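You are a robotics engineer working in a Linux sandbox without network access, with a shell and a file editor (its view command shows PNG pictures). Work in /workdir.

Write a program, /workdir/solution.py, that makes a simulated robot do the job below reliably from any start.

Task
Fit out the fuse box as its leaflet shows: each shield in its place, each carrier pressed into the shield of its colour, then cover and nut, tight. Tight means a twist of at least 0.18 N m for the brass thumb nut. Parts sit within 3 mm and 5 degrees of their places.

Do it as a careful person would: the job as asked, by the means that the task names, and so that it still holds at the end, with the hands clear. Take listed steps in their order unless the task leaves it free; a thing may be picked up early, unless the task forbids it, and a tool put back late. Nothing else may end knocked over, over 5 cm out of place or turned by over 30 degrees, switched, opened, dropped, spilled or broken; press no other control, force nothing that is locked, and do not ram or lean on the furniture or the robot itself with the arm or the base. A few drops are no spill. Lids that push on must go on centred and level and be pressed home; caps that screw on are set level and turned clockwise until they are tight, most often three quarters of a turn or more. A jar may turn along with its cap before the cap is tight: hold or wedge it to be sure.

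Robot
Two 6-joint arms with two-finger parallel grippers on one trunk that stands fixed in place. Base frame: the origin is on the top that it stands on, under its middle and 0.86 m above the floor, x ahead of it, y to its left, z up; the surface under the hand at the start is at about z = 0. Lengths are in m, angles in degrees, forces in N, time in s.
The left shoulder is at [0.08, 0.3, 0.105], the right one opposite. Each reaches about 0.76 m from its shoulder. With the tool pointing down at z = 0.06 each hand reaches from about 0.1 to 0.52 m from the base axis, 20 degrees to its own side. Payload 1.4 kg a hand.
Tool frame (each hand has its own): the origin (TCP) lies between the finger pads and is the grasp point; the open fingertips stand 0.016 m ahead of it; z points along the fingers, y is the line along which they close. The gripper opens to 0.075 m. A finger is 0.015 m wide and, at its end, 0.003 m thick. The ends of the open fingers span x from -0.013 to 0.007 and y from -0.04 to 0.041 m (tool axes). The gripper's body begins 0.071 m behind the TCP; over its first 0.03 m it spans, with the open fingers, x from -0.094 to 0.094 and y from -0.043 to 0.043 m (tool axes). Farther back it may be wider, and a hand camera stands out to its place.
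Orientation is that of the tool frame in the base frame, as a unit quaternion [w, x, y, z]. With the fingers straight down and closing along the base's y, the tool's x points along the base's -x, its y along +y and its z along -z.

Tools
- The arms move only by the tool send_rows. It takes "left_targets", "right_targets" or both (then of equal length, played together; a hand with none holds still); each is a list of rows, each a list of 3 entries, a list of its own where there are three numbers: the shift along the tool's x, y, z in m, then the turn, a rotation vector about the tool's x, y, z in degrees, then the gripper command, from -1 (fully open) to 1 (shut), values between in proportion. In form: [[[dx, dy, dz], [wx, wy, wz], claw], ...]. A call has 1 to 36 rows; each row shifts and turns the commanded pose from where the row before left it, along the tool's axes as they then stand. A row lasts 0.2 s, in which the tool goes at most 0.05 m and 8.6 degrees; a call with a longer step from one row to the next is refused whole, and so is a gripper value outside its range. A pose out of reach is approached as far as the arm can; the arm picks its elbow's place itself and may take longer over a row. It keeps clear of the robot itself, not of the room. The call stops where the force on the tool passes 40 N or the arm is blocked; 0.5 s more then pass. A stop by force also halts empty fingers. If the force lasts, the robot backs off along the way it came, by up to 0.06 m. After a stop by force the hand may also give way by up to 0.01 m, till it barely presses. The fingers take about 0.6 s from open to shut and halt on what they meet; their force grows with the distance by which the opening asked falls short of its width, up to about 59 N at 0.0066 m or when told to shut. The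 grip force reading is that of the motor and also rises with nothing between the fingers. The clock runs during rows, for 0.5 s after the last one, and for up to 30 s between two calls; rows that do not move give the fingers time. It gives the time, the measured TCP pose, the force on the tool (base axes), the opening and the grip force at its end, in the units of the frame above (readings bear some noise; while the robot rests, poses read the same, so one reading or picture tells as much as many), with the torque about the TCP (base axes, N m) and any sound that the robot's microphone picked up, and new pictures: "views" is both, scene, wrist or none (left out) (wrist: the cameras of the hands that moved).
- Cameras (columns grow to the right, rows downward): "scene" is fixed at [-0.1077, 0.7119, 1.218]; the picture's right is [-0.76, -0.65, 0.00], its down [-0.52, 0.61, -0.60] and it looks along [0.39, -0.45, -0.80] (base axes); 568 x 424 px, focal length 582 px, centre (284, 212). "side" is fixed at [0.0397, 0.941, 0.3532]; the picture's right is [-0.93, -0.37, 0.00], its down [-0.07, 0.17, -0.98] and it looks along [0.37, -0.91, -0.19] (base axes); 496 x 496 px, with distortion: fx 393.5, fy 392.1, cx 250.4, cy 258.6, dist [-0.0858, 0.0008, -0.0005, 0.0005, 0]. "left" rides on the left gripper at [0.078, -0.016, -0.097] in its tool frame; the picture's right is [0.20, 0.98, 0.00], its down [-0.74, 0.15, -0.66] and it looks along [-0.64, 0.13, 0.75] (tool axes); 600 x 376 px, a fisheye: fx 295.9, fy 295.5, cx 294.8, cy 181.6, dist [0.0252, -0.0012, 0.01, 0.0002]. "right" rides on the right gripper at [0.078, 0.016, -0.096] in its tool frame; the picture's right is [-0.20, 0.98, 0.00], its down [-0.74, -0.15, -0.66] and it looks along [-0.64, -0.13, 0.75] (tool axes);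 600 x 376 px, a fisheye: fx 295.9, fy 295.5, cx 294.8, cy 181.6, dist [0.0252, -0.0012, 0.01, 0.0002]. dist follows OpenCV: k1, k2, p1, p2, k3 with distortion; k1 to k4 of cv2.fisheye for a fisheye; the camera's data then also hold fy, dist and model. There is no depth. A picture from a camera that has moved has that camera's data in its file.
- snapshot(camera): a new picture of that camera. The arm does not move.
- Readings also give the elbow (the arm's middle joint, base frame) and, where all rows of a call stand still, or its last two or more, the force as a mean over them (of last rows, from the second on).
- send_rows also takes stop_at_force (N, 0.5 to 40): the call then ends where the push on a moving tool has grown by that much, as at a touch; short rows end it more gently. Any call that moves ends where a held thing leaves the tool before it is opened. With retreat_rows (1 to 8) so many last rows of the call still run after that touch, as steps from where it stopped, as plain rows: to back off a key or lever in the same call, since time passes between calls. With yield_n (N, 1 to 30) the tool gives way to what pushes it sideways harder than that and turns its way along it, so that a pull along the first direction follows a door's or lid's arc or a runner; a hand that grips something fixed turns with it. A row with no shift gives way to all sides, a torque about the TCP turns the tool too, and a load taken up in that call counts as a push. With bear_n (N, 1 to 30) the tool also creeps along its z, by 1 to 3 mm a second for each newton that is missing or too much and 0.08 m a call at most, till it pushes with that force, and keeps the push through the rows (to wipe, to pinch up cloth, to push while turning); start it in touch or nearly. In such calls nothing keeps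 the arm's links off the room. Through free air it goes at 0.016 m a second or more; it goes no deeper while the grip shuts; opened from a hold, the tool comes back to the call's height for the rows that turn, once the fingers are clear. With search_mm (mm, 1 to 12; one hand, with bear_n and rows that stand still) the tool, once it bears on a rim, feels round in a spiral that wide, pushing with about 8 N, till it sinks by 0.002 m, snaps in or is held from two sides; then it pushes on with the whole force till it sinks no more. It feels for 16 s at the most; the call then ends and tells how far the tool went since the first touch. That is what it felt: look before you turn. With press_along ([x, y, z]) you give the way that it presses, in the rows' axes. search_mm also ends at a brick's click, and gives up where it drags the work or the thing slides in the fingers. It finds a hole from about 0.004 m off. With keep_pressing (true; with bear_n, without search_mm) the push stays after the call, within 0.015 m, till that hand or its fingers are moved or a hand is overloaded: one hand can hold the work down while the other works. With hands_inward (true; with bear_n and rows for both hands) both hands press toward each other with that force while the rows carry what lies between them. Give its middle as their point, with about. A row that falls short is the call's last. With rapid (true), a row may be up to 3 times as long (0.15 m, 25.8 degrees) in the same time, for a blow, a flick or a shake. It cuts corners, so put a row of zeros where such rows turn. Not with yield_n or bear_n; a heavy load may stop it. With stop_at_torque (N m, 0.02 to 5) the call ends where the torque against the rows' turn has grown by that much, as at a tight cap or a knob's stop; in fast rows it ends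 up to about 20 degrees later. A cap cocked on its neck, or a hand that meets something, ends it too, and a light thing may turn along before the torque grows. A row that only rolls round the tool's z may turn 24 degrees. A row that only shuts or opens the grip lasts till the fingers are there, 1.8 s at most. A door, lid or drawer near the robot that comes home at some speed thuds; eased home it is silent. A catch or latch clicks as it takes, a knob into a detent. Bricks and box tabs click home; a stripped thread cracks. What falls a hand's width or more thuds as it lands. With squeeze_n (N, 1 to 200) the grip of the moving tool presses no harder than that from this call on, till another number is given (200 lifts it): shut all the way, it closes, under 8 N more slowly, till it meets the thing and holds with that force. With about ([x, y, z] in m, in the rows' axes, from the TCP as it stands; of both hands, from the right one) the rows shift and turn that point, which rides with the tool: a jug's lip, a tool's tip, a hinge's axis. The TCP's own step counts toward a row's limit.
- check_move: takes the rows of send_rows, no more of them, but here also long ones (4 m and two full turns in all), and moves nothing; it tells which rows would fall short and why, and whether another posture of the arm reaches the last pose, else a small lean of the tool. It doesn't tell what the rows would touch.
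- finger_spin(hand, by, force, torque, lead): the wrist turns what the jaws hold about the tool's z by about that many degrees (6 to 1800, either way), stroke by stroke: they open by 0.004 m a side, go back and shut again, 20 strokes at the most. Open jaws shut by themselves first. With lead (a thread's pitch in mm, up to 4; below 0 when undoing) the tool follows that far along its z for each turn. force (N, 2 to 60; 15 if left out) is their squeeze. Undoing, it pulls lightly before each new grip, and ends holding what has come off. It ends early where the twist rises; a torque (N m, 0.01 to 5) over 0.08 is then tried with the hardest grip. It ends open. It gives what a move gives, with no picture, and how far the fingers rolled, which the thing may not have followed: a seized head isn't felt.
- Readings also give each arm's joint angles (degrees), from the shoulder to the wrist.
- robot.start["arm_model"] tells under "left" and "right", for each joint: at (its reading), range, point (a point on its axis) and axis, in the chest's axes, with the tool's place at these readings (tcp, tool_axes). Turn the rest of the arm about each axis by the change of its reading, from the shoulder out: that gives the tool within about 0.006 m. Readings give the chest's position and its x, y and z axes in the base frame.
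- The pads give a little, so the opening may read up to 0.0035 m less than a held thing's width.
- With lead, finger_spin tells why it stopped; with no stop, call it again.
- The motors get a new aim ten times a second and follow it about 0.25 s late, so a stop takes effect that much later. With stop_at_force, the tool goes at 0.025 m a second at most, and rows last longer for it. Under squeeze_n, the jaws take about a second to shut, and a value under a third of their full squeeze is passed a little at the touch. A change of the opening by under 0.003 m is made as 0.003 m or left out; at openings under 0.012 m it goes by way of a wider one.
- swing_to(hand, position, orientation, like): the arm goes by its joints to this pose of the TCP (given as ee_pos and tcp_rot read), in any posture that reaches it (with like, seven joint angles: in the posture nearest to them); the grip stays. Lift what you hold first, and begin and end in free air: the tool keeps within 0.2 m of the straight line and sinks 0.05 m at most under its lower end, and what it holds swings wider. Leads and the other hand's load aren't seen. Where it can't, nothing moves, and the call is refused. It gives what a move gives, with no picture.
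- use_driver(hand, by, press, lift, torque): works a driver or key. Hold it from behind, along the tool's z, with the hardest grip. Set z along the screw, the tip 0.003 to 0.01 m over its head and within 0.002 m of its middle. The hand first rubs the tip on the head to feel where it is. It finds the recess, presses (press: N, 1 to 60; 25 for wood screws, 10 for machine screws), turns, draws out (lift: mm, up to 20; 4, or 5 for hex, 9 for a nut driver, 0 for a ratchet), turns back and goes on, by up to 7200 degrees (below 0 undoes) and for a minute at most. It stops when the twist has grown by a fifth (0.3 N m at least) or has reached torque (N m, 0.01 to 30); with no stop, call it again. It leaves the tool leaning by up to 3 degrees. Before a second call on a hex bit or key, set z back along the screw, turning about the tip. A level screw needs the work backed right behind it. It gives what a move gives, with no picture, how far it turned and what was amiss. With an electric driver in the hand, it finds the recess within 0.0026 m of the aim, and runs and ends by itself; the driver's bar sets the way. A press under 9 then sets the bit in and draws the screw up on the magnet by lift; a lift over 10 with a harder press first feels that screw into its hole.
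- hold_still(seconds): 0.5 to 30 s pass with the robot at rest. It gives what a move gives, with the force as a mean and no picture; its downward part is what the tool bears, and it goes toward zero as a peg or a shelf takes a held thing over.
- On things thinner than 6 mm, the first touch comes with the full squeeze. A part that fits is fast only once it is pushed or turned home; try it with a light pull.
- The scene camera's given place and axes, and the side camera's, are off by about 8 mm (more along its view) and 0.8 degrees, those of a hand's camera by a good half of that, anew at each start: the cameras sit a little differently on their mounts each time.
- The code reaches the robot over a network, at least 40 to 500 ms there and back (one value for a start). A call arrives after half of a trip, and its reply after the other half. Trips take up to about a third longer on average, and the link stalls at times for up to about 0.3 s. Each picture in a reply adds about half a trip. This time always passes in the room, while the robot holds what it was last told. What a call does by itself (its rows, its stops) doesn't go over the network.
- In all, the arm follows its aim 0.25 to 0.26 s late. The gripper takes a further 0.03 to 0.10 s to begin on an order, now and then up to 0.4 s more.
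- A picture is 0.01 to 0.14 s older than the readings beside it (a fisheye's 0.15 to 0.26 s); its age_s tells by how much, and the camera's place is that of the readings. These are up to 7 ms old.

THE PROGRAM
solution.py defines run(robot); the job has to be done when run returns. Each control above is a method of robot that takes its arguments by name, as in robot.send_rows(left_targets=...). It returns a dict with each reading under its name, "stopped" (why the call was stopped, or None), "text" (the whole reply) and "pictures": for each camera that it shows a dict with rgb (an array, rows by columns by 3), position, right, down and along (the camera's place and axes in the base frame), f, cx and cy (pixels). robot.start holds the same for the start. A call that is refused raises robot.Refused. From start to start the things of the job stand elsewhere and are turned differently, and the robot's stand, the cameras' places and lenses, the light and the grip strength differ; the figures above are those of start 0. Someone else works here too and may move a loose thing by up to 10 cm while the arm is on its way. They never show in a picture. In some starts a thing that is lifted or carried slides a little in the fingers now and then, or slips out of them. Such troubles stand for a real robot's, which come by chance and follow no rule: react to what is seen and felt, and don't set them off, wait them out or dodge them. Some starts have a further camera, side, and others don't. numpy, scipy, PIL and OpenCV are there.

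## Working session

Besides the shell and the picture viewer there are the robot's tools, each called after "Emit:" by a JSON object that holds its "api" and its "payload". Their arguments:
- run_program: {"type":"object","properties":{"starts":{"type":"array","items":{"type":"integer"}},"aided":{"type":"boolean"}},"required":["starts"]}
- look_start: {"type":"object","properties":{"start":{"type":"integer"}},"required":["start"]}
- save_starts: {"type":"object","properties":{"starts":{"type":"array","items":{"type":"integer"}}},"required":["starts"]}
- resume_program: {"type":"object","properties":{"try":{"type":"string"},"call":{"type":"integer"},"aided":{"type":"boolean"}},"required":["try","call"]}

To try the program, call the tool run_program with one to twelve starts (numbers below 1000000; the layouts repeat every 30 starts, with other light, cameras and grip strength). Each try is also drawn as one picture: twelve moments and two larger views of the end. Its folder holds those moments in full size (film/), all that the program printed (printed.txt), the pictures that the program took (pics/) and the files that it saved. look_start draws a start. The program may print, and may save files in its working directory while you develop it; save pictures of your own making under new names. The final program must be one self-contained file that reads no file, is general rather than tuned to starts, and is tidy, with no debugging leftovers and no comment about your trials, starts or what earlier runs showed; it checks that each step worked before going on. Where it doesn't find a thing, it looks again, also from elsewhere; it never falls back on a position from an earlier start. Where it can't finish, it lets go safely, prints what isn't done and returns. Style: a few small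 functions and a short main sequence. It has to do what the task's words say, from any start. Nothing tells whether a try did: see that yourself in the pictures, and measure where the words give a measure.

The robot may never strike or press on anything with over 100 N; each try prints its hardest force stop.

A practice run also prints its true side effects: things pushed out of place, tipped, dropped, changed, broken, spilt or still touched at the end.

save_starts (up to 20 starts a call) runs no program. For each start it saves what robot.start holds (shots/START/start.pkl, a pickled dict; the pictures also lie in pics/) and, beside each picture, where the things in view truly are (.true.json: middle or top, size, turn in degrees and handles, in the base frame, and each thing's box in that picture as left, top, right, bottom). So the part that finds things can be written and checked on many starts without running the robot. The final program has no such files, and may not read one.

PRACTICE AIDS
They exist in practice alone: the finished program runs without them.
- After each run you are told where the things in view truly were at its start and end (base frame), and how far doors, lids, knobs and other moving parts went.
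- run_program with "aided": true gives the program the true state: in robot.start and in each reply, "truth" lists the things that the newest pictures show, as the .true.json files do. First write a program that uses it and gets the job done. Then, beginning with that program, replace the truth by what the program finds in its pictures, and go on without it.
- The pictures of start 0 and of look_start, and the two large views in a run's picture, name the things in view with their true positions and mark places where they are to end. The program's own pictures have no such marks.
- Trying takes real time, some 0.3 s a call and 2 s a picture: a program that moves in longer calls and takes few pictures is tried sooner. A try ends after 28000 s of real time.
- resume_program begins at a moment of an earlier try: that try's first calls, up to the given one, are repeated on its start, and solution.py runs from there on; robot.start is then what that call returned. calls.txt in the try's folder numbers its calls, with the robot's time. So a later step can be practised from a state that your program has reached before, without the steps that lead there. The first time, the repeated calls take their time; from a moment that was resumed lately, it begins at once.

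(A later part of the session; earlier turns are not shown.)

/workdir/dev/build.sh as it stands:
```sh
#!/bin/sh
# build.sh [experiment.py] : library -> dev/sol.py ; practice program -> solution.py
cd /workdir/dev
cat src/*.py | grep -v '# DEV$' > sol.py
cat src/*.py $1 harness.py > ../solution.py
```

Emit:
{"api": "resume_program", "payload": {"try": "025_start163", "call": 528, "aided": true}}

```text
start 163: the program ran to its end; ended at 1023 s after 161 calls; force stops 0; side effects: none; picture: runs/026_start163/film.png
truly, at the start (base frame, m): fuse box base middle [0.211, 0.193, 0.044], turned -93.0 degrees; red fuse shield middle [0.28, -0.063, 0.01], turned -90.0 degrees; yellow fuse shield middle [0.208, -0.008, 0.01], turned -90.0 degrees; white fuse shield middle [0.352, -0.063, 0.01], turned -90.0 degrees; blue fuse shield middle [0.352, -0.008, 0.01], turned -90.0 degrees; red fuse shield middle [0.208, -0.063, 0.01], turned -90.0 degrees; white fuse shield middle [0.28, -0.008, 0.01], turned -90.0 degrees; fuse box cover middle [0.413, 0.21, 0.023], turned -89.0 degrees; red fuse carrier middle [0.31, -0.182, 0.029], turned -89.0 degrees; yellow fuse carrier middle [0.391, -0.235, 0.029], turned -89.0 degrees; white fuse carrier middle [0.231, -0.238, 0.029], turned -89.0 degrees; blue fuse carrier middle [0.23, -0.183, 0.029], turned -89.0 degrees; red fuse carrier middle [0.39, -0.18, 0.029], turned -89.0 degrees; white fuse carrier middle [0.311, -0.237, 0.029], turned -89.0 degrees; brass thumb nut middle [0.173, -0.211, 0.011], turned -89.0 degrees; carrier tray middle [0.285, -0.209, 0.013], turned -89.0 degrees
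truly, at the end (base frame, m): fuse box base middle [0.211, 0.192, 0.044], turned -93.0 degrees; red fuse shield middle [0.221, 0.132, 0.042], turned -93.0 degrees; yellow fuse shield middle [0.227, 0.252, 0.042], turned -93.0 degrees; white fuse shield middle [0.219, 0.1, 0.042], turned -93.0 degrees; blue fuse shield middle [0.223, 0.164, 0.042], turned -93.0 degrees; red fuse shield middle [0.229, 0.284, 0.042], turned -93.0 degrees; white fuse shield middle [0.225, 0.22, 0.042], turned -93.0 degrees; fuse box cover middle [0.224, 0.192, 0.059], turned -93.0 degrees; red fuse carrier middle [0.228, 0.284, 0.051], turned -93.0 degrees; yellow fuse carrier middle [0.227, 0.252, 0.051], turned -93.0 degrees; white fuse carrier middle [0.225, 0.22, 0.051], turned -93.0 degrees; blue fuse carrier middle [0.222, 0.164, 0.051], turned -93.0 degrees; red fuse carrier middle [0.22, 0.132, 0.051], turned -93.0 degrees; white fuse carrier middle [0.218, 0.1, 0.051], turned -93.0 degrees; brass thumb nut middle [0.224, 0.192, 0.088], turned -105.0 degrees; kitchen scale tare button middle [0.184, 0.385, 0.019], slid to -0.0 (shut 0.0, open 0.002)
truly, parts that move: kitchen scale tare button slides from 0 (shut) to 2 (open) mm: -0 at the start, -0 to -0 on the way, -0 at the end
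Trying again: the thread has not taken the nut.
done
calls 162 cpu 7 real 688
```

```bash
cd /workdir; grep -v gap runs/026_start163/notes.txt | cut -c1-200; cat dev/t46.log
```

```text
[3] find nut right []
[5] find nut right [array([ 158.5, -214.5,    4. ])]
[5] take nut right tilt 15 [ 158.5 -214.5    4. ]
[7]     nut 0.68 38 [ 3.1  2.3  0.2  0.   0.  -0. ]
[10]     nut 0.75 38 [-0.3 -0.2  0.3 -0.  -0.   0. ]
[14]    width 23.9
[18]     held nut 0.63  [-0.2 -0.1 -0.5  0.   0.1  0. ]
[24] take nut left tilt 0 [198.9 -66.2   4.7]
[27]     nut 0.99 38 [-0.2  4.3  0.3  0.  -0.   0. ]
[30]     nut 0.73 38 [-0.2  0.9 -0.2 -0.   0.   0. ]
[34]    width 24.1
[38]     held nut 0.72  [ 0.8 -0.   0.3  0.   0.1  0. ]
[38]     base 0.60 150 [ 0.3 -0.3 -0.5  0.3 -0.   0.1]
[38]    rel [ 2.6 -0.3 27.6 -0.2 -0.   0.2] TRUE [ 1.4 -1.3 29.5 -0.   0. ]
[41]     held nut 0.73  [ 0.3 -0.1 -0.3  0.  -0.1  0. ]
[41]     base 0.66 127 [ 0.9  0.4 -0.   0.3 -0.1 -0.1]
[41]    rel [-0.5 -1.1 15.5 -0.2 -0.1  0. ] TRUE [-1.6 -2.5 17.5 -0.   0. ]
[46]    set [-0.8 -0.9  5.5  0.2  0.  -0.1] [-0.6  0.7 -0.9]
[48]    pull 6.745442082749179 [ 0.1  1.1 -2. ]
[48] AMISS the thread has not taken the nut
[52]     held nut 0.73 SLID [-0.7 -0.2  0.8  0.   5.5 -0. ]
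[52]     base 0.65 148 [-1.5  0.   0.7 -1.3  0.1  0. ]
[52]    rel [ 0.7 -1.4 26.   0.8  5.5 -0.1] TRUE [-0.7 -0.4 27.5 -0.   4. ]
[55]     held nut 0.70  [-0.  -0.1  0.1  0.  -0.3 -0. ]
[55]     base 0.61 137 [ 0.4  0.2 -0.1  0.1 -0.   0. ]
[55]    rel [-0.9  0.1 17.  -0.1  0.2  0.1] TRUE [-2.7  0.5 18.5 -0.   3. ]
[60]    set [ 2.   0.1  4.3 -0.  -0.3 -0.2] [0.1 0.1 0.1]
[62]    pull 3.8587729068540284 [  0.7  -0.8 -16.4]
[69]     nut 0.72 34 [ 1.7 -1.5 -0.   0.  -0.  -0. ]
[72]     nut 0.63 38 [-2.1  0.3 -0.   0.   0.  -0. ]
[75]     nut 0.77 38 [-1.5 -0.9 -0.   0.   0.  -0. ]
[78]     nut 0.63 38 [ 0.3 -2.5 -0.  -0.   0.   0. ]
[78]    strokes {np.float64(-45.0): array([1.4, 1.8]), np.float64(15.0): array([ 1.2, -0.3]), np.float64(75.0): array([ 2.3, -1.7]), np.float64(135.0): array([ 4.8, -1.2])}
[81]     nut 0.72 38 [-0.1  0.  -0.9 -0.   0.   0. ]
[83]    stroke 5.5 0.32 False [-0.11, -0.19, 0.05] [ 0.3  0.1 -0.6] -44 None TRUE [  0.3  -0.4   5.5 137.    0. ]
[87]     nut 0.71 38 [-0.1  0.1 -0.  -0.1  0.  -0. ]
[89]    stroke 5.5 0.32 False [0.02, 0.09, 0.04] [ 0.8 -1.4  1.2] -45 None TRUE [  0.3  -0.4   5.5 -44.    0. ]
[93]     nut 0.57 38 [-0.1  0.1 -0.3 -0.1  0.  -0. ]
[95]    stroke 5.1 0.32 False [0.04, 0.21, 0.03] [ 2.1 -0.5  1.2] -44 None TRUE [  0.3  -0.4   4.5 136.    0. ]
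[99]     nut 0.71 38 [-0.1  0.1 -1.1 -0.   0.  -0. ]
[101]    stroke 4.0 0.32 False [-0.23, -0.14, 0.06] [-0.1 -0.5  0.7] -44 None TRUE [  0.3  -0.4   4.5 -44.    0. ]
[105]     nut 0.64 38 [-0.   0.1 -0.4 -0.   0.  -0. ]
[107]    stroke 3.6 0.32 False [0.19, 0.27, 0.05] [ 1.4 -2.1  3.6] -45 None TRUE [  0.3  -0.4   3.5 136.    0. ]
[111]     nut 0.60 38 [-0.2  0.2 -0.4 -0.  -0.   0. ]
[113]    stroke 3.1 0.32 False [0.08, 0.3, 0.06] [-0.3 -1.8  2.4] -45 None TRUE [  0.3  -0.4   3.5 -44.    0. ]
[117]     nut 0.72 38 [-0.1  0.  -0.8 -0.   0.  -0. ]
[119]    stroke 2.4 0.32 False [-0.22, -0.13, 0.02] [-0.6 -0.1  2.4] -44 None TRUE [  0.3  -0.4   2.5 136.    0. ]
[123]     nut 0.74 38 [-0.1  0.1 -0.  -0.   0.   0. ]
[125]    stroke 2.3 0.32 False [0.11, 0.23, 0.03] [ 0.1 -1.6  3.8] -45 None TRUE [  0.3  -0.4   2.5 -44.    0. ]
[129]     nut 0.73 38 [-0.1  0.1 -1.2 -0.  -0.   0. ]
[131]    stroke 1.1 0.32 False [-0.09, -0.2, 0.01] [-3.3 -1.3  2.2] -45 None TRUE [ -0.7  -0.4   1.5 136.    0. ]
[135]     nut 0.74 38 [-0.1  0.1 -0.4 -0.  -0.   0. ]
[137]    stroke 0.8 0.32 False [-0.16, -0.08, 0.01] [-3.6 -2.5  6.9] -45 None TRUE [ -0.7  -0.4   1.5 -44.    0. ]
[141]     nut 0.67 38 [-0.1  0.1 -0.3 -0.  -0.  -0. ]
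[143]    stroke 0.4 0.32 False [-0.03, -0.15, 0.02] [-2.2 -3.8  5. ] -45 None TRUE [ -0.7  -0.4   0.5 137.    0. ]
[147]     nut 0.53 38 [-0.1  0.1 -0.1 -0.   0.  -0. ]
[149] STOPPED left stopped in row 31 (left hand): the torque grew by the amount asked; the commanded pose is now the me 23.900000000000002 [0.4 0.  0.6]
[149]    stroke 0.3 0.29 True [0.1, 0.14, 0.03] [0.4 0.  0.6] -11 None TRUE [-0.7 -0.4  0.5 -9.   0. ]
[154]     nut 0.50 36 [-0.1  0.1  0.3 -0.   0.  -0. ]
[156] STOPPED left stopped in row 3 (left hand): the torque grew by the amount asked; the commanded pose is now the mea 23.7 [1.  0.2 1.7]
[156]    stroke 0.6 0.27 True [0.08, 0.16, -0.19] [1.  0.2 1.7] 132 None TRUE [ -0.7  -0.4   0.5 -12.    0. ]
025_start150 15 [array([-1.4, -0.8])] 53s
025_start151 15 [array([-14.1,   0.4])] 47s
025_start153 15 [array([-3.2,  5.2])] 50s
025_start157 15 [array([-12.7,   2.5])] 56s
025_start159 14 [array([13.4,  3.2])] 60s
025_start161 15 [array([-9.5,  2.7])] 58s
025_start163 15 [array([-15.5,  -4.1])] 52s
025_start165 15 [array([3.8, 2.8])] 56s
025_start169 15 [array([-14.7,  -1.5])] 54s
025_start172 15 [array([-0.1,  4.4])] 60s
025_start176 15 [array([-9.5, -5.3])] 44s
025_start179 15 [array([-6.4,  1.4])] 53s
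```

```bash
cd /workdir/dev; ./build.sh
```

```text
(no output)
```

Emit:
{"api": "run_program", "payload": {"starts": [180,181,182,183,184,185,186,187,188,189,190,191], "aided": true}}

```text
start 180: the program ran to its end; ended at 905 s after 634 calls; force stops 0; side effects: none; picture: runs/027_start180/film.png
truly, at the start (base frame, m): fuse box base middle [0.234, 0.183, 0.044], turned -91.0 degrees; red fuse shield middle [0.28, -0.063, 0.01], turned -90.0 degrees; yellow fuse shield middle [0.208, -0.008, 0.01], turned -90.0 degrees; white fuse shield middle [0.352, -0.063, 0.01], turned -90.0 degrees; blue fuse shield middle [0.352, -0.008, 0.01], turned -90.0 degrees; red fuse shield middle [0.208, -0.063, 0.01], turned -90.0 degrees; white fuse shield middle [0.28, -0.008, 0.01], turned -90.0 degrees; fuse box cover middle [0.416, 0.22, 0.023], turned -96.0 degrees; red fuse carrier middle [0.315, -0.167, 0.029], turned -90.0 degrees; yellow fuse carrier middle [0.395, -0.223, 0.029], turned -90.0 degrees; white fuse carrier middle [0.235, -0.223, 0.029], turned -90.0 degrees; blue fuse carrier middle [0.235, -0.167, 0.029], turned -90.0 degrees; red fuse carrier middle [0.395, -0.167, 0.029], turned -90.0 degrees; white fuse carrier middle [0.315, -0.223, 0.029], turned -90.0 degrees; brass thumb nut middle [0.178, -0.195, 0.011], turned -90.0 degrees; carrier tray middle [0.29, -0.195, 0.013], turned -90.0 degrees
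truly, at the end (base frame, m): fuse box base middle [0.234, 0.183, 0.044], turned -91.0 degrees; red fuse shield middle [0.247, 0.123, 0.042], turned -91.0 degrees; yellow fuse shield middle [0.249, 0.242, 0.042], turned -91.0 degrees; white fuse shield middle [0.246, 0.091, 0.042], turned -91.0 degrees; blue fuse shield middle [0.247, 0.154, 0.042], turned -91.0 degrees; red fuse shield middle [0.25, 0.274, 0.042], turned -91.0 degrees; white fuse shield middle [0.248, 0.21, 0.042], turned -91.0 degrees; fuse box cover middle [0.373, 0.197, 0.023], turned -104.0 degrees; red fuse carrier middle [0.25, 0.274, 0.051], turned -91.0 degrees; yellow fuse carrier middle [0.249, 0.242, 0.051], turned -91.0 degrees; white fuse carrier middle [0.249, 0.21, 0.051], turned -91.0 degrees; blue fuse carrier middle [0.247, 0.154, 0.051], turned -91.0 degrees; red fuse carrier middle [0.247, 0.122, 0.051], turned -91.0 degrees; white fuse carrier middle [0.246, 0.09, 0.051], turned -91.0 degrees; brass thumb nut middle [0.178, -0.195, 0.011], turned -90.0 degrees; kitchen scale tare button middle [0.184, 0.385, 0.019], slid to -0.0 (shut 0.0, open 0.002)
truly, parts that move: kitchen scale tare button slides from 0 (shut) to 2 (open) mm: -0 at the start, -0 to -0 on the way, -0 at the end
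Trying again: the white carrier is caught on an edge.
Trying again: the cover is caught on an edge.
Trying again: the cover is caught on an edge.
Trying again: the cover is caught on an edge.
Trying again: the cover is no longer in the left hand.
Trying again: the cover is caught on an edge.
Stopped: the cover would not go into its place.
Not done: cover, nut.
calls 635 cpu 88 real 1574

start 181: the program ran to its end; ended at 1093 s after 630 calls; force stops 0; side effects: none; picture: runs/027_start181/film.png
truly, at the start (base frame, m): fuse box base middle [0.23, 0.192, 0.044], turned -84.0 degrees; red fuse shield middle [0.28, -0.063, 0.01], turned -90.0 degrees; yellow fuse shield middle [0.208, -0.008, 0.01], turned -90.0 degrees; white fuse shield middle [0.352, -0.063, 0.01], turned -90.0 degrees; blue fuse shield middle [0.352, -0.008, 0.01], turned -90.0 degrees; red fuse shield middle [0.208, -0.063, 0.01], turned -90.0 degrees; white fuse shield middle [0.28, -0.008, 0.01], turned -90.0 degrees; fuse box cover middle [0.415, 0.207, 0.023], turned -96.0 degrees; red fuse carrier middle [0.332, -0.175, 0.029], turned -86.0 degrees; yellow fuse carrier middle [0.416, -0.224, 0.029], turned -86.0 degrees; white fuse carrier middle [0.256, -0.235, 0.029], turned -86.0 degrees; blue fuse carrier middle [0.252, -0.18, 0.029], turned -86.0 degrees; red fuse carrier middle [0.412, -0.169, 0.029], turned -86.0 degrees; white fuse carrier middle [0.336, -0.23, 0.029], turned -86.0 degrees; brass thumb nut middle [0.197, -0.212, 0.011], turned -86.0 degrees; carrier tray middle [0.309, -0.204, 0.013], turned -86.0 degrees
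truly, at the end (base frame, m): fuse box base middle [0.229, 0.19, 0.044], turned -84.0 degrees; red fuse shield middle [0.249, 0.132, 0.042], turned -84.0 degrees; yellow fuse shield middle [0.237, 0.252, 0.042], turned -84.0 degrees; white fuse shield middle [0.253, 0.1, 0.042], turned -84.0 degrees; red fuse shield middle [0.233, 0.283, 0.042], turned -84.0 degrees; white fuse shield middle [0.24, 0.22, 0.042], turned -84.0 degrees; fuse box cover middle [0.243, 0.191, 0.059], turned -84.0 degrees; red fuse carrier middle [0.233, 0.283, 0.051], turned -84.0 degrees; yellow fuse carrier middle [0.237, 0.252, 0.051], turned -84.0 degrees; white fuse carrier middle [0.24, 0.22, 0.051], turned -84.0 degrees; blue fuse carrier middle [0.246, 0.164, 0.051], turned -84.0 degrees; red fuse carrier middle [0.249, 0.132, 0.051], turned -84.0 degrees; white fuse carrier middle [0.252, 0.1, 0.051], turned -84.0 degrees; brass thumb nut middle [0.243, 0.192, 0.088], turned -98.0 degrees; kitchen scale tare button middle [0.184, 0.385, 0.019], slid to -0.0 (shut 0.0, open 0.002); kitchen scale middle [0.27, 0.44, 0.009], turned -90.0 degrees
truly, parts that move: kitchen scale tare button slides from 0 (shut) to 2 (open) mm: -0 at the start, -0 to -0 on the way, -0 at the end; peg jaw turns from 0 (shut) to 17 (open) degrees: -0 at the start, -0 to -0 on the way, -0 at the end
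The fuse box is fitted out.
calls 631 cpu 83 real 2134

start 182: the program ran to its end; ended at 1015 s after 555 calls; force stops 1, the hardest at 44 N; side effects: none; picture: runs/027_start182/film.png
truly, at the start (base frame, m): fuse box base middle [0.272, 0.186, 0.044], turned -85.0 degrees; red fuse shield middle [0.28, -0.063, 0.01], turned -90.0 degrees; yellow fuse shield middle [0.208, -0.008, 0.01], turned -90.0 degrees; white fuse shield middle [0.352, -0.063, 0.01], turned -90.0 degrees; blue fuse shield middle [0.352, -0.008, 0.01], turned -90.0 degrees; red fuse shield middle [0.208, -0.063, 0.01], turned -90.0 degrees; white fuse shield middle [0.28, -0.008, 0.01], turned -90.0 degrees; fuse box cover middle [0.395, 0.185, 0.023], turned -90.0 degrees; red fuse carrier middle [0.296, -0.181, 0.029], turned -88.0 degrees; yellow fuse carrier middle [0.378, -0.234, 0.029], turned -88.0 degrees; white fuse carrier middle [0.218, -0.239, 0.029], turned -88.0 degrees; blue fuse carrier middle [0.216, -0.184, 0.029], turned -88.0 degrees; red fuse carrier middle [0.376, -0.179, 0.029], turned -88.0 degrees; white fuse carrier middle [0.298, -0.236, 0.029], turned -88.0 degrees; brass thumb nut middle [0.16, -0.213, 0.011], turned -88.0 degrees; carrier tray middle [0.272, -0.21, 0.013], turned -88.0 degrees
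truly, at the end (base frame, m): fuse box base middle [0.272, 0.186, 0.044], turned -85.0 degrees; red fuse shield middle [0.29, 0.128, 0.042], turned -85.0 degrees; yellow fuse shield middle [0.28, 0.247, 0.042], turned -85.0 degrees; white fuse shield middle [0.293, 0.096, 0.042], turned -85.0 degrees; blue fuse shield middle [0.288, 0.16, 0.042], turned -85.0 degrees; red fuse shield middle [0.277, 0.279, 0.042], turned -85.0 degrees; white fuse shield middle [0.283, 0.215, 0.042], turned -85.0 degrees; fuse box cover middle [0.394, 0.186, 0.023], turned -90.0 degrees; red fuse carrier middle [0.277, 0.279, 0.051], turned -85.0 degrees; yellow fuse carrier middle [0.28, 0.247, 0.051], turned -85.0 degrees; white fuse carrier middle [0.283, 0.215, 0.051], turned -85.0 degrees; blue fuse carrier middle [0.287, 0.16, 0.051], turned -85.0 degrees; red fuse carrier middle [0.29, 0.128, 0.051], turned -85.0 degrees; white fuse carrier middle [0.292, 0.096, 0.052], turned -85.0 degrees; brass thumb nut middle [0.16, -0.213, 0.011], turned -88.0 degrees; kitchen scale tare button middle [0.184, 0.385, 0.019], slid to -0.0 (shut 0.0, open 0.002)
truly, parts that move: kitchen scale tare button slides from 0 (shut) to 2 (open) mm: -0 at the start, -0 to -0 on the way, -0 at the end; peg jaw turns from 0 (shut) to 17 (open) degrees: -0 at the start, -0 to -0 on the way, -0 at the end
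Trying again: the base is not where it should be.
Stopped: the base is nowhere to be seen.
Not done: cover, nut.
calls 556 cpu 106 real 1737

start 183: the program ran to its end; ended at 1196 s after 668 calls; force stops 0; side effects: none; picture: runs/027_start183/film.png
truly, at the start (base frame, m): fuse box base middle [0.237, 0.237, 0.044], turned -92.0 degrees; red fuse shield middle [0.28, -0.013, 0.01], turned -90.0 degrees; yellow fuse shield middle [0.208, 0.042, 0.01], turned -90.0 degrees; white fuse shield middle [0.352, -0.013, 0.01], turned -90.0 degrees; blue fuse shield middle [0.352, 0.042, 0.01], turned -90.0 degrees; red fuse shield middle [0.208, -0.013, 0.01], turned -90.0 degrees; white fuse shield middle [0.28, 0.042, 0.01], turned -90.0 degrees; fuse box cover middle [0.415, 0.253, 0.023], turned -85.0 degrees; red fuse carrier middle [0.315, -0.128, 0.029], turned -89.0 degrees; yellow fuse carrier middle [0.396, -0.181, 0.029], turned -89.0 degrees; white fuse carrier middle [0.236, -0.184, 0.029], turned -89.0 degrees; blue fuse carrier middle [0.235, -0.129, 0.029], turned -89.0 degrees; red fuse carrier middle [0.395, -0.126, 0.029], turned -89.0 degrees; white fuse carrier middle [0.316, -0.183, 0.029], turned -89.0 degrees; brass thumb nut middle [0.178, -0.158, 0.011], turned -89.0 degrees; carrier tray middle [0.29, -0.156, 0.013], turned -89.0 degrees
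truly, at the end (base frame, m): fuse box base middle [0.234, 0.234, 0.044], turned -92.0 degrees; red fuse shield middle [0.246, 0.174, 0.042], turned -93.0 degrees; yellow fuse shield middle [0.25, 0.293, 0.042], turned -92.0 degrees; white fuse shield middle [0.245, 0.142, 0.042], turned -92.0 degrees; blue fuse shield middle [0.247, 0.206, 0.042], turned -92.0 degrees; red fuse shield middle [0.251, 0.325, 0.042], turned -92.0 degrees; white fuse shield middle [0.249, 0.261, 0.042], turned -92.0 degrees; fuse box cover middle [0.249, 0.232, 0.059], turned -92.0 degrees; red fuse carrier middle [0.251, 0.325, 0.051], turned -92.0 degrees; yellow fuse carrier middle [0.25, 0.293, 0.051], turned -92.0 degrees; white fuse carrier middle [0.249, 0.261, 0.051], turned -92.0 degrees; blue fuse carrier middle [0.247, 0.206, 0.051], turned -92.0 degrees; red fuse carrier middle [0.246, 0.174, 0.051], turned -92.0 degrees; white fuse carrier middle [0.245, 0.142, 0.051], turned -92.0 degrees; brass thumb nut middle [0.248, 0.234, 0.088], turned -106.0 degrees; kitchen scale tare button middle [0.184, 0.435, 0.019], slid to -0.0 (shut 0.0, open 0.002)
truly, parts that move: kitchen scale tare button slides from 0 (shut) to 2 (open) mm: -0 at the start, -0 to -0 on the way, -0 at the end
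Trying again: the yellow shield is not where it should be.
Trying again: the blue carrier is caught on an edge.
Trying again: the blue carrier is caught on an edge.
Trying again: the thread has not taken the nut.
The fuse box is fitted out.
calls 669 cpu 94 real 2407

start 184: the program ran to its end; ended at 1059 s after 663 calls; force stops 0; side effects: none; picture: runs/027_start184/film.png
truly, at the start (base frame, m): fuse box base middle [0.312, 0.14, 0.044], turned -92.0 degrees; red fuse shield middle [0.33, -0.113, 0.01], turned -90.0 degrees; yellow fuse shield middle [0.258, -0.058, 0.01], turned -90.0 degrees; white fuse shield middle [0.402, -0.113, 0.01], turned -90.0 degrees; blue fuse shield middle [0.402, -0.058, 0.01], turned -90.0 degrees; red fuse shield middle [0.258, -0.113, 0.01], turned -90.0 degrees; white fuse shield middle [0.33, -0.058, 0.01], turned -90.0 degrees; fuse box cover middle [0.466, 0.164, 0.023], turned -82.0 degrees; red fuse carrier middle [0.332, -0.232, 0.029], turned -91.0 degrees; yellow fuse carrier middle [0.411, -0.288, 0.029], turned -91.0 degrees; white fuse carrier middle [0.251, -0.285, 0.029], turned -91.0 degrees; blue fuse carrier middle [0.252, -0.23, 0.029], turned -91.0 degrees; red fuse carrier middle [0.412, -0.233, 0.029], turned -91.0 degrees; white fuse carrier middle [0.331, -0.287, 0.029], turned -91.0 degrees; brass thumb nut middle [0.194, -0.257, 0.011], turned -91.0 degrees; carrier tray middle [0.306, -0.259, 0.013], turned -91.0 degrees
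truly, at the end (base frame, m): fuse box base middle [0.311, 0.14, 0.044], turned -93.0 degrees; red fuse shield middle [0.323, 0.08, 0.042], turned -93.0 degrees; yellow fuse shield middle [0.327, 0.199, 0.042], turned -93.0 degrees; white fuse shield middle [0.321, 0.048, 0.042], turned -92.0 degrees; blue fuse shield middle [0.324, 0.112, 0.042], turned -93.0 degrees; red fuse shield middle [0.329, 0.231, 0.042], turned -93.0 degrees; white fuse shield middle [0.326, 0.167, 0.042], turned -93.0 degrees; fuse box cover middle [0.325, 0.14, 0.059], turned -92.0 degrees; red fuse carrier middle [0.329, 0.232, 0.051], turned -93.0 degrees; yellow fuse carrier middle [0.327, 0.2, 0.051], turned -93.0 degrees; white fuse carrier middle [0.326, 0.168, 0.051], turned -93.0 degrees; blue fuse carrier middle [0.324, 0.112, 0.051], turned -93.0 degrees; red fuse carrier middle [0.322, 0.08, 0.051], turned -93.0 degrees; white fuse carrier middle [0.321, 0.048, 0.051], turned -93.0 degrees; brass thumb nut middle [0.325, 0.14, 0.088], turned -105.0 degrees; kitchen scale tare button middle [0.234, 0.335, 0.019], slid to -0.0 (shut 0.0, open 0.002)
truly, parts that move: kitchen scale tare button slides from 0 (shut) to 2 (open) mm: -0 at the start, -0 to -0 on the way, -0 at the end
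Trying again: the blue carrier is caught on an edge.
The fuse box is fitted out.
calls 664 cpu 94 real 2170

start 185: the program ran to its end; ended at 1226 s after 651 calls; force stops 0; side effects: none; picture: runs/027_start185/film.png
truly, at the start (base frame, m): fuse box base middle [0.304, 0.137, 0.044], turned -95.0 degrees; red fuse shield middle [0.33, -0.113, 0.01], turned -90.0 degrees; yellow fuse shield middle [0.258, -0.058, 0.01], turned -90.0 degrees; white fuse shield middle [0.402, -0.113, 0.01], turned -90.0 degrees; blue fuse shield middle [0.402, -0.058, 0.01], turned -90.0 degrees; red fuse shield middle [0.258, -0.113, 0.01], turned -90.0 degrees; white fuse shield middle [0.33, -0.058, 0.01], turned -90.0 degrees; fuse box cover middle [0.458, 0.15, 0.023], turned -87.0 degrees; red fuse carrier middle [0.388, -0.219, 0.029], turned -91.0 degrees; yellow fuse carrier middle [0.468, -0.275, 0.029], turned -91.0 degrees; white fuse carrier middle [0.308, -0.274, 0.029], turned -91.0 degrees; blue fuse carrier middle [0.308, -0.219, 0.029], turned -91.0 degrees; red fuse carrier middle [0.468, -0.22, 0.029], turned -91.0 degrees; white fuse carrier middle [0.388, -0.274, 0.029], turned -91.0 degrees; brass thumb nut middle [0.251, -0.245, 0.011], turned -91.0 degrees; carrier tray middle [0.363, -0.247, 0.013], turned -91.0 degrees
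truly, at the end (base frame, m): fuse box base middle [0.304, 0.137, 0.044], turned -95.0 degrees; red fuse shield middle [0.312, 0.076, 0.042], turned -95.0 degrees; yellow fuse shield middle [0.323, 0.195, 0.042], turned -95.0 degrees; white fuse shield middle [0.31, 0.045, 0.042], turned -95.0 degrees; blue fuse shield middle [0.314, 0.108, 0.042], turned -95.0 degrees; red fuse shield middle [0.325, 0.228, 0.042], turned -95.0 degrees; white fuse shield middle [0.32, 0.164, 0.042], turned -95.0 degrees; fuse box cover middle [0.317, 0.135, 0.059], turned -95.0 degrees; red fuse carrier middle [0.325, 0.228, 0.051], turned -95.0 degrees; yellow fuse carrier middle [0.322, 0.196, 0.051], turned -95.0 degrees; white fuse carrier middle [0.319, 0.164, 0.051], turned -95.0 degrees; blue fuse carrier middle [0.315, 0.108, 0.051], turned -95.0 degrees; red fuse carrier middle [0.312, 0.076, 0.051], turned -95.0 degrees; white fuse carrier middle [0.31, 0.044, 0.051], turned -95.0 degrees; brass thumb nut middle [0.317, 0.136, 0.088], turned -108.0 degrees; kitchen scale tare button middle [0.234, 0.335, 0.019], slid to -0.0 (shut 0.0, open 0.002)
truly, parts that move: kitchen scale tare button slides from 0 (shut) to 2 (open) mm: -0 at the start, -0 to -0 on the way, -0 at the end
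The fuse box is fitted out.
calls 652 cpu 88 real 2292

start 186: the program ran to its end; ended at 206 s after 86 calls; force stops 0; side effects: none; picture: runs/027_start186/film.png
truly, at the start (base frame, m): fuse box base middle [0.257, 0.189, 0.044], turned -87.0 degrees; red fuse shield middle [0.28, -0.063, 0.01], turned -90.0 degrees; yellow fuse shield middle [0.208, -0.008, 0.01], turned -90.0 degrees; white fuse shield middle [0.352, -0.063, 0.01], turned -90.0 degrees; blue fuse shield middle [0.352, -0.008, 0.01], turned -90.0 degrees; red fuse shield middle [0.208, -0.063, 0.01], turned -90.0 degrees; white fuse shield middle [0.28, -0.008, 0.01], turned -90.0 degrees; fuse box cover middle [0.404, 0.207, 0.023], turned -88.0 degrees; red fuse carrier middle [0.318, -0.174, 0.029], turned -93.0 degrees; yellow fuse carrier middle [0.395, -0.232, 0.029], turned -93.0 degrees; white fuse carrier middle [0.236, -0.225, 0.029], turned -93.0 degrees; blue fuse carrier middle [0.238, -0.17, 0.029], turned -93.0 degrees; red fuse carrier middle [0.398, -0.177, 0.029], turned -93.0 degrees; white fuse carrier middle [0.315, -0.229, 0.029], turned -93.0 degrees; brass thumb nut middle [0.18, -0.195, 0.011], turned -93.0 degrees; carrier tray middle [0.292, -0.2, 0.013], turned -93.0 degrees
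truly, at the end (base frame, m): fuse box base middle [0.257, 0.189, 0.044], turned -87.0 degrees; red fuse shield middle [0.283, -0.062, 0.01], turned -89.0 degrees; yellow fuse shield middle [0.208, -0.007, 0.01], turned -90.0 degrees; white fuse shield middle [0.352, -0.062, 0.01], turned -90.0 degrees; blue fuse shield middle [0.352, -0.007, 0.01], turned -90.0 degrees; red fuse shield middle [0.237, -0.059, 0.01], turned -89.0 degrees; white fuse shield middle [0.28, -0.007, 0.01], turned -90.0 degrees; fuse box cover middle [0.404, 0.207, 0.023], turned -88.0 degrees; red fuse carrier middle [0.318, -0.174, 0.029], turned -93.0 degrees; yellow fuse carrier middle [0.395, -0.232, 0.029], turned -93.0 degrees; white fuse carrier middle [0.236, -0.225, 0.029], turned -93.0 degrees; blue fuse carrier middle [0.238, -0.17, 0.029], turned -93.0 degrees; red fuse carrier middle [0.398, -0.177, 0.029], turned -93.0 degrees; white fuse carrier middle [0.315, -0.229, 0.029], turned -93.0 degrees; brass thumb nut middle [0.18, -0.195, 0.011], turned -93.0 degrees; kitchen scale tare button middle [0.184, 0.385, 0.019], slid to -0.0 (shut 0.0, open 0.002)
truly, parts that move: kitchen scale tare button slides from 0 (shut) to 2 (open) mm: -0 at the start, -0 to -0 on the way, -0 at the end
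Trying again: the fingers did not close well on the red shield.
Trying again: the fingers did not close well on the red shield.
Trying again: the fingers did not close well on the red shield.
Trying again: the fingers did not close well on the red shield.
Stopped: the red shield would not go into its place.
Not done: shield 1, shield 2, shield 3, shield 4, shield 5, shield 6, carrier 1, carrier 2, carrier 3, carrier 4, carrier 5, carrier 6, cover, nut.
calls 87 cpu 75 real 528

start 187: the program ran to its end; ended at 1268 s after 692 calls; force stops 0; side effects: none; picture: runs/027_start187/film.png
truly, at the start (base frame, m): fuse box base middle [0.242, 0.195, 0.044], turned -92.0 degrees; red fuse shield middle [0.28, -0.063, 0.01], turned -90.0 degrees; yellow fuse shield middle [0.208, -0.008, 0.01], turned -90.0 degrees; white fuse shield middle [0.352, -0.063, 0.01], turned -90.0 degrees; blue fuse shield middle [0.352, -0.008, 0.01], turned -90.0 degrees; red fuse shield middle [0.208, -0.063, 0.01], turned -90.0 degrees; white fuse shield middle [0.28, -0.008, 0.01], turned -90.0 degrees; fuse box cover middle [0.411, 0.206, 0.023], turned -90.0 degrees; red fuse carrier middle [0.315, -0.167, 0.029], turned -90.0 degrees; yellow fuse carrier middle [0.395, -0.223, 0.029], turned -90.0 degrees; white fuse carrier middle [0.235, -0.223, 0.029], turned -90.0 degrees; blue fuse carrier middle [0.235, -0.167, 0.029], turned -90.0 degrees; red fuse carrier middle [0.395, -0.167, 0.029], turned -90.0 degrees; white fuse carrier middle [0.315, -0.223, 0.029], turned -90.0 degrees; brass thumb nut middle [0.178, -0.195, 0.011], turned -90.0 degrees; carrier tray middle [0.29, -0.195, 0.013], turned -90.0 degrees
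truly, at the end (base frame, m): fuse box base middle [0.243, 0.193, 0.044], turned -92.0 degrees; red fuse shield middle [0.253, 0.133, 0.042], turned -92.0 degrees; yellow fuse shield middle [0.258, 0.253, 0.042], turned -92.0 degrees; white fuse shield middle [0.253, 0.101, 0.042], turned -92.0 degrees; blue fuse shield middle [0.256, 0.165, 0.042], turned -92.0 degrees; red fuse shield middle [0.259, 0.285, 0.042], turned -93.0 degrees; white fuse shield middle [0.258, 0.221, 0.042], turned -92.0 degrees; fuse box cover middle [0.257, 0.193, 0.059], turned -92.0 degrees; red fuse carrier middle [0.26, 0.285, 0.051], turned -92.0 degrees; yellow fuse carrier middle [0.259, 0.253, 0.051], turned -92.0 degrees; white fuse carrier middle [0.257, 0.221, 0.051], turned -92.0 degrees; blue fuse carrier middle [0.255, 0.165, 0.051], turned -92.0 degrees; red fuse carrier middle [0.254, 0.133, 0.051], turned -92.0 degrees; white fuse carrier middle [0.253, 0.101, 0.051], turned -92.0 degrees; brass thumb nut middle [0.256, 0.193, 0.088], turned -107.0 degrees; kitchen scale tare button middle [0.184, 0.385, 0.019], slid to -0.0 (shut 0.0, open 0.002)
truly, parts that move: kitchen scale tare button slides from 0 (shut) to 2 (open) mm: -0 at the start, -0 to -0 on the way, -0 at the end
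Trying again: the red carrier is caught on an edge.
Trying again: the cover is caught on an edge.
Trying again: the thread has not taken the nut.
The fuse box is fitted out.
calls 693 cpu 88 real 2498

start 188: the program ran to its end; ended at 979 s after 644 calls; force stops 0; side effects: none; picture: runs/027_start188/film.png
truly, at the start (base frame, m): fuse box base middle [0.271, 0.194, 0.044], turned -81.0 degrees; red fuse shield middle [0.28, -0.063, 0.01], turned -90.0 degrees; yellow fuse shield middle [0.208, -0.008, 0.01], turned -90.0 degrees; white fuse shield middle [0.352, -0.063, 0.01], turned -90.0 degrees; blue fuse shield middle [0.352, -0.008, 0.01], turned -90.0 degrees; red fuse shield middle [0.208, -0.063, 0.01], turned -90.0 degrees; white fuse shield middle [0.28, -0.008, 0.01], turned -90.0 degrees; fuse box cover middle [0.395, 0.185, 0.023], turned -90.0 degrees; red fuse carrier middle [0.306, -0.174, 0.029], turned -90.0 degrees; yellow fuse carrier middle [0.386, -0.229, 0.029], turned -90.0 degrees; white fuse carrier middle [0.226, -0.228, 0.029], turned -90.0 degrees; blue fuse carrier middle [0.226, -0.173, 0.029], turned -90.0 degrees; red fuse carrier middle [0.386, -0.174, 0.029], turned -90.0 degrees; white fuse carrier middle [0.306, -0.229, 0.029], turned -90.0 degrees; brass thumb nut middle [0.169, -0.2, 0.011], turned -90.0 degrees; carrier tray middle [0.281, -0.201, 0.013], turned -90.0 degrees
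truly, at the end (base frame, m): fuse box base middle [0.27, 0.191, 0.044], turned -81.0 degrees; red fuse shield middle [0.293, 0.134, 0.042], turned -81.0 degrees; yellow fuse shield middle [0.273, 0.252, 0.042], turned -81.0 degrees; white fuse shield middle [0.298, 0.102, 0.042], turned -81.0 degrees; blue fuse shield middle [0.288, 0.165, 0.042], turned -81.0 degrees; red fuse shield middle [0.268, 0.284, 0.042], turned -81.0 degrees; white fuse shield middle [0.279, 0.221, 0.042], turned -81.0 degrees; fuse box cover middle [0.283, 0.192, 0.059], turned -81.0 degrees; red fuse carrier middle [0.268, 0.284, 0.051], turned -81.0 degrees; yellow fuse carrier middle [0.273, 0.252, 0.051], turned -81.0 degrees; white fuse carrier middle [0.278, 0.221, 0.051], turned -81.0 degrees; blue fuse carrier middle [0.288, 0.165, 0.051], turned -81.0 degrees; red fuse carrier middle [0.293, 0.134, 0.051], turned -81.0 degrees; white fuse carrier middle [0.298, 0.102, 0.051], turned -81.0 degrees; brass thumb nut middle [0.283, 0.193, 0.088], turned -94.0 degrees; kitchen scale tare button middle [0.184, 0.385, 0.019], slid to -0.0 (shut 0.0, open 0.002)
truly, parts that move: kitchen scale tare button slides from 0 (shut) to 2 (open) mm: -0 at the start, -0 to -0 on the way, -0 at the end
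Trying again: the red carrier is not where it should be.
Trying again: the blue carrier is caught on an edge.
The fuse box is fitted out.
calls 645 cpu 88 real 2062

start 189: the program ran to its end; ended at 1146 s after 696 calls; force stops 0; side effects: none; picture: runs/027_start189/film.png
truly, at the start (base frame, m): fuse box base middle [0.273, 0.14, 0.044], turned -82.0 degrees; red fuse shield middle [0.33, -0.113, 0.01], turned -90.0 degrees; yellow fuse shield middle [0.258, -0.058, 0.01], turned -90.0 degrees; white fuse shield middle [0.402, -0.113, 0.01], turned -90.0 degrees; blue fuse shield middle [0.402, -0.058, 0.01], turned -90.0 degrees; red fuse shield middle [0.258, -0.113, 0.01], turned -90.0 degrees; white fuse shield middle [0.33, -0.058, 0.01], turned -90.0 degrees; fuse box cover middle [0.462, 0.147, 0.023], turned -90.0 degrees; red fuse carrier middle [0.367, -0.231, 0.029], turned -92.0 degrees; yellow fuse carrier middle [0.445, -0.288, 0.029], turned -92.0 degrees; white fuse carrier middle [0.285, -0.283, 0.029], turned -92.0 degrees; blue fuse carrier middle [0.287, -0.228, 0.029], turned -92.0 degrees; red fuse carrier middle [0.447, -0.234, 0.029], turned -92.0 degrees; white fuse carrier middle [0.365, -0.286, 0.029], turned -92.0 degrees; brass thumb nut middle [0.229, -0.254, 0.011], turned -92.0 degrees; carrier tray middle [0.341, -0.257, 0.013], turned -92.0 degrees
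truly, at the end (base frame, m): fuse box base middle [0.272, 0.138, 0.044], turned -82.0 degrees; red fuse shield middle [0.293, 0.081, 0.042], turned -82.0 degrees; yellow fuse shield middle [0.276, 0.199, 0.042], turned -81.0 degrees; white fuse shield middle [0.297, 0.049, 0.042], turned -82.0 degrees; blue fuse shield middle [0.288, 0.112, 0.042], turned -81.0 degrees; red fuse shield middle [0.272, 0.231, 0.042], turned -81.0 degrees; white fuse shield middle [0.281, 0.168, 0.042], turned -83.0 degrees; fuse box cover middle [0.284, 0.14, 0.059], turned -82.0 degrees; red fuse carrier middle [0.272, 0.231, 0.051], turned -82.0 degrees; yellow fuse carrier middle [0.276, 0.199, 0.051], turned -82.0 degrees; white fuse carrier middle [0.281, 0.168, 0.051], turned -82.0 degrees; blue fuse carrier middle [0.289, 0.112, 0.051], turned -82.0 degrees; red fuse carrier middle [0.293, 0.081, 0.051], turned -82.0 degrees; white fuse carrier middle [0.297, 0.049, 0.051], turned -82.0 degrees; brass thumb nut middle [0.285, 0.14, 0.088], turned -95.0 degrees; kitchen scale tare button middle [0.234, 0.335, 0.019], slid to -0.0 (shut 0.0, open 0.002)
truly, parts that move: kitchen scale tare button slides from 0 (shut) to 2 (open) mm: -0 at the start, -0 to -0 on the way, -0 at the end
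Trying again: the red shield is caught on an edge.
The fuse box is fitted out.
calls 697 cpu 97 real 2301

start 190: the program ran to its end; ended at 943 s after 645 calls; force stops 0; side effects: none; picture: runs/027_start190/film.png
truly, at the start (base frame, m): fuse box base middle [0.259, 0.186, 0.044], turned -91.0 degrees; red fuse shield middle [0.28, -0.063, 0.01], turned -90.0 degrees; yellow fuse shield middle [0.208, -0.008, 0.01], turned -90.0 degrees; white fuse shield middle [0.352, -0.063, 0.01], turned -90.0 degrees; blue fuse shield middle [0.352, -0.008, 0.01], turned -90.0 degrees; red fuse shield middle [0.208, -0.063, 0.01], turned -90.0 degrees; white fuse shield middle [0.28, -0.008, 0.01], turned -90.0 degrees; fuse box cover middle [0.411, 0.219, 0.023], turned -92.0 degrees; red fuse carrier middle [0.286, -0.172, 0.029], turned -90.0 degrees; yellow fuse carrier middle [0.367, -0.227, 0.029], turned -90.0 degrees; white fuse carrier middle [0.207, -0.227, 0.029], turned -90.0 degrees; blue fuse carrier middle [0.206, -0.172, 0.029], turned -90.0 degrees; red fuse carrier middle [0.366, -0.172, 0.029], turned -90.0 degrees; white fuse carrier middle [0.287, -0.227, 0.029], turned -90.0 degrees; brass thumb nut middle [0.149, -0.2, 0.011], turned -90.0 degrees; carrier tray middle [0.261, -0.2, 0.013], turned -90.0 degrees
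truly, at the end (base frame, m): fuse box base middle [0.258, 0.184, 0.044], turned -91.0 degrees; red fuse shield middle [0.27, 0.124, 0.042], turned -91.0 degrees; yellow fuse shield middle [0.272, 0.244, 0.042], turned -91.0 degrees; white fuse shield middle [0.27, 0.092, 0.042], turned -90.0 degrees; blue fuse shield middle [0.27, 0.156, 0.042], turned -91.0 degrees; red fuse shield middle [0.272, 0.276, 0.042], turned -91.0 degrees; white fuse shield middle [0.271, 0.212, 0.042], turned -91.0 degrees; fuse box cover middle [0.272, 0.183, 0.059], turned -91.0 degrees; red fuse carrier middle [0.272, 0.276, 0.051], turned -91.0 degrees; yellow fuse carrier middle [0.271, 0.244, 0.051], turned -91.0 degrees; white fuse carrier middle [0.272, 0.212, 0.051], turned -91.0 degrees; blue fuse carrier middle [0.27, 0.156, 0.051], turned -91.0 degrees; red fuse carrier middle [0.271, 0.124, 0.051], turned -91.0 degrees; white fuse carrier middle [0.27, 0.092, 0.051], turned -91.0 degrees; brass thumb nut middle [0.271, 0.184, 0.088], turned -103.0 degrees; kitchen scale tare button middle [0.184, 0.385, 0.019], slid to -0.0 (shut 0.0, open 0.002)
truly, parts that move: kitchen scale tare button slides from 0 (shut) to 2 (open) mm: -0 at the start, -0 to -0 on the way, -0 at the end
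Trying again: the red carrier is caught on an edge.
The fuse box is fitted out.
calls 646 cpu 85 real 1910

start 191: the program ran to its end; ended at 990 s after 665 calls; force stops 0; side effects: none; picture: runs/027_start191/film.png
truly, at the start (base frame, m): fuse box base middle [0.324, 0.136, 0.044], turned -93.0 degrees; red fuse shield middle [0.33, -0.113, 0.01], turned -90.0 degrees; yellow fuse shield middle [0.258, -0.058, 0.01], turned -90.0 degrees; white fuse shield middle [0.402, -0.113, 0.01], turned -90.0 degrees; blue fuse shield middle [0.402, -0.058, 0.01], turned -90.0 degrees; red fuse shield middle [0.258, -0.113, 0.01], turned -90.0 degrees; white fuse shield middle [0.33, -0.058, 0.01], turned -90.0 degrees; fuse box cover middle [0.467, 0.146, 0.023], turned -87.0 degrees; red fuse carrier middle [0.354, -0.22, 0.029], turned -88.0 degrees; yellow fuse carrier middle [0.436, -0.272, 0.029], turned -88.0 degrees; white fuse carrier middle [0.276, -0.277, 0.029], turned -88.0 degrees; blue fuse carrier middle [0.274, -0.222, 0.029], turned -88.0 degrees; red fuse carrier middle [0.434, -0.217, 0.029], turned -88.0 degrees; white fuse carrier middle [0.356, -0.275, 0.029], turned -88.0 degrees; brass thumb nut middle [0.218, -0.251, 0.011], turned -88.0 degrees; carrier tray middle [0.33, -0.248, 0.013], turned -88.0 degrees
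truly, at the end (base frame, m): fuse box base middle [0.324, 0.136, 0.044], turned -93.0 degrees; red fuse shield middle [0.334, 0.075, 0.042], turned -93.0 degrees; yellow fuse shield middle [0.341, 0.195, 0.042], turned -93.0 degrees; white fuse shield middle [0.333, 0.043, 0.042], turned -93.0 degrees; blue fuse shield middle [0.336, 0.107, 0.042], turned -93.0 degrees; red fuse shield middle [0.342, 0.227, 0.042], turned -93.0 degrees; white fuse shield middle [0.338, 0.163, 0.042], turned -94.0 degrees; fuse box cover middle [0.338, 0.134, 0.059], turned -93.0 degrees; red fuse carrier middle [0.342, 0.227, 0.051], turned -93.0 degrees; yellow fuse carrier middle [0.341, 0.195, 0.051], turned -93.0 degrees; white fuse carrier middle [0.339, 0.163, 0.051], turned -93.0 degrees; blue fuse carrier middle [0.336, 0.107, 0.051], turned -93.0 degrees; red fuse carrier middle [0.334, 0.075, 0.051], turned -93.0 degrees; white fuse carrier middle [0.332, 0.043, 0.051], turned -93.0 degrees; brass thumb nut middle [0.337, 0.135, 0.088], turned -106.0 degrees; kitchen scale tare button middle [0.234, 0.335, 0.019], slid to -0.0 (shut 0.0, open 0.002)
truly, parts that move: kitchen scale tare button slides from 0 (shut) to 2 (open) mm: -0 at the start, -0 to -0 on the way, -0 at the end
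Trying again: the white carrier is caught on an edge.
Trying again: the nut is not where it should be.
The fuse box is fitted out.
calls 666 cpu 88 real 2053
```

```bash
cd /workdir/runs; echo == 186; grep -v "gap" 027_start186/notes.txt | cut -c1-150 | tail -42; echo == 182; grep -v "gap" 027_start182/notes.txt | cut -c1-170 | tail -62 | head -42
```

```text
== 186
[32] dropped white carrier [220.9 241.7   5. ] 0.12
[32] dropped yellow carrier [278.3 143.5   5. ] 0.03
[32] dropped white shield [225.6 143.2   4. ] 0.03
[32] found white shield [356.8 -64.3   4. ] -90 2.48
[32] found nut [ 183.2 -197.     4. ] -2 2.12
[32] found red shield [284.5 -63.8   4. ] -90 1.99
[32] found white shield [284.1  -8.7   4. ] -91 1.91
[32] found blue shield [357.1  -8.5   4. ] -91 1.84
[32] found yellow shield [211.7  -7.8   4. ] -90 1.61
[32] found blue carrier [ 241.7 -171.7    5. ] -93 1.61
[32] found base [274.1 188.5  36. ] -87 1.46
[32] found white carrier [ 239.2 -227.4    5. ] -93 1.40
[32] found cover [407.  206.9   0. ] -88 1.35
[32] found white carrier [ 318.9 -231.1    5. ] -93 1.18
[32] found red carrier [ 322.3 -175.8    5. ] -93 1.17
[32] found red shield [211.7 -63.    4. ] -90 1.15
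[32] found red carrier [ 402.  -179.8    5. ] -93 0.73
[32] found yellow carrier [ 399.2 -235.2    5. ] -93 0.63
[32] state survey after call 32
[32] take red shield left tilt 0 [211.7 -63.    4. ]
[35]     red shield 0.56 78 [-0.2  2.5  0.9 -0.1 -0.1 -0.7]
[38]     red shield 0.54 72 [-0.2 -0.2  0.5  0.1 -0.  -0.4]
[42]    width 0.0
[43] AMISS the fingers did not close well on the red shield
[46] find red shield right [array([233.6, -62.1,   5.1])]
[46] take red shield left tilt 0 [233.6 -62.1   5.1]
[49]     red shield 0.58 78 [-0.7  2.3  0.1 -0.1 -0.2 -0.6]
[52]     red shield 0.54 72 [ 0.1  0.2  0.4  0.1  0.  -0. ]
[56]    width 0.0
[57] AMISS the fingers did not close well on the red shield
[60] find red shield right [array([216.6, -60.6,   5. ])]
[60] take red shield left tilt 0 [216.6 -60.6   5. ]
[63]     red shield 0.59 78 [ 0.2  1.9  0.7 -0.1 -0.2 -0.5]
[66]     red shield 0.55 73 [-0.4  0.9 -0.4  0.  -0.   0.1]
[70]    width 0.0
[71] AMISS the fingers did not close well on the red shield
[74] find red shield right [array([237.2, -60. ,   5.1])]
[74] take red shield left tilt 0 [237.2 -60.    5.1]
[77]     red shield 0.55 72 [-0.2  1.2  0.4 -0.  -0.1 -0.9]
[80]     red shield 0.54 65 [-0.8  0.6  0.   0.  -0.1  0.3]
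[84]    width 0.0
[85] AMISS the fingers did not close well on the red shield
== 182
[452] STOPPED left stopped in row 19 (left hand): the force on the tool changed by as much as was asked; the commanded  43.4 [ 1.5 -2.9  7.8]
[453] STOPPED left stopped in row 14 (left hand): the force on the tool passed its limit at 44 N (the readings are from 43.0 [-1.1 -1.6 12.6]
[453]    pushed [ -0.4   1.  -10.    2.4   0.2   0.4] [-1.1 -1.6 12.6] False
[457]     white carrier 0.59 55 [ 0.7 -1.1  0.6  1.5  0.9 -0.8]
[457] PLACED white carrier [ 0.7 -1.1 -8.4  1.5  0.9 -0.8]
[457] state carriers after call 457
[459]     base 0.50 449 [-0.3 -0.2  0.3  0.3  0.2 -0.1]
[459] take cover left tilt 0 [401.1 185.1   0. ]
[461]     cover 0.76 92 [-0.9  0.4 -1.  -0.2  0.1 -0. ]
[464]     cover 0.78 93 [ 0.4 -0.2  0.2  0.   0.  -0. ]
[468]    width 58.8
[472]     held cover 0.69  [ 0.9 -0.1  0.2  0.  -0.   0.1]
[472]     base 0.00 0 [ 0.   0.   0.  -0.   0.3 -0. ]
[472] AMISS the base is not where it should be
[474]     held cover 0.54  [-0.1 -0.1 -0.1  0.  -0.1  0.1]
[474] find base left []
[476]     held cover 0.58  [ 0.4 -0.1  0.   0.1  0.1  0.1]
[476] find base left []
[478]     held cover 0.62  [-0.3 -0.1  0.   0.  -0.1  0.1]
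[478] find base left []
[480]     held cover 0.51  [ 0.2 -0.2 -0.   0.   0.1  0.1]
[480] find base left []
[482]     held cover 0.67  [-0.3 -0.1 -0.   0.   0.   0. ]
[482] find base left []
[484]     held cover 0.72  [ 0.2 -0.2  0.   0.   0.   0.1]
[484] find base left []
[487] find base right []
[490]     held cover 0.59  [-0.2 -0.1 -0.  -0.  -0.   0.1]
[490] find base left []
[492]     held cover 0.58  [-0.2 -0.1  0.   0.  -0.   0.1]
[492] find base left []
[495] find base right []
[497] find base right []
[499] find base right []
[501] find base right []
[503] find base right []
[505] find base right []
[507] find base right []
[509] find base right []
[512]     held cover 0.61  [ 0.1 -0.1  0.   0.   0.1  0.1]
[512] find base left []
[514]     held cover 0.59  [ 0.1 -0.1 -0.   0.  -0.   0.1]
```

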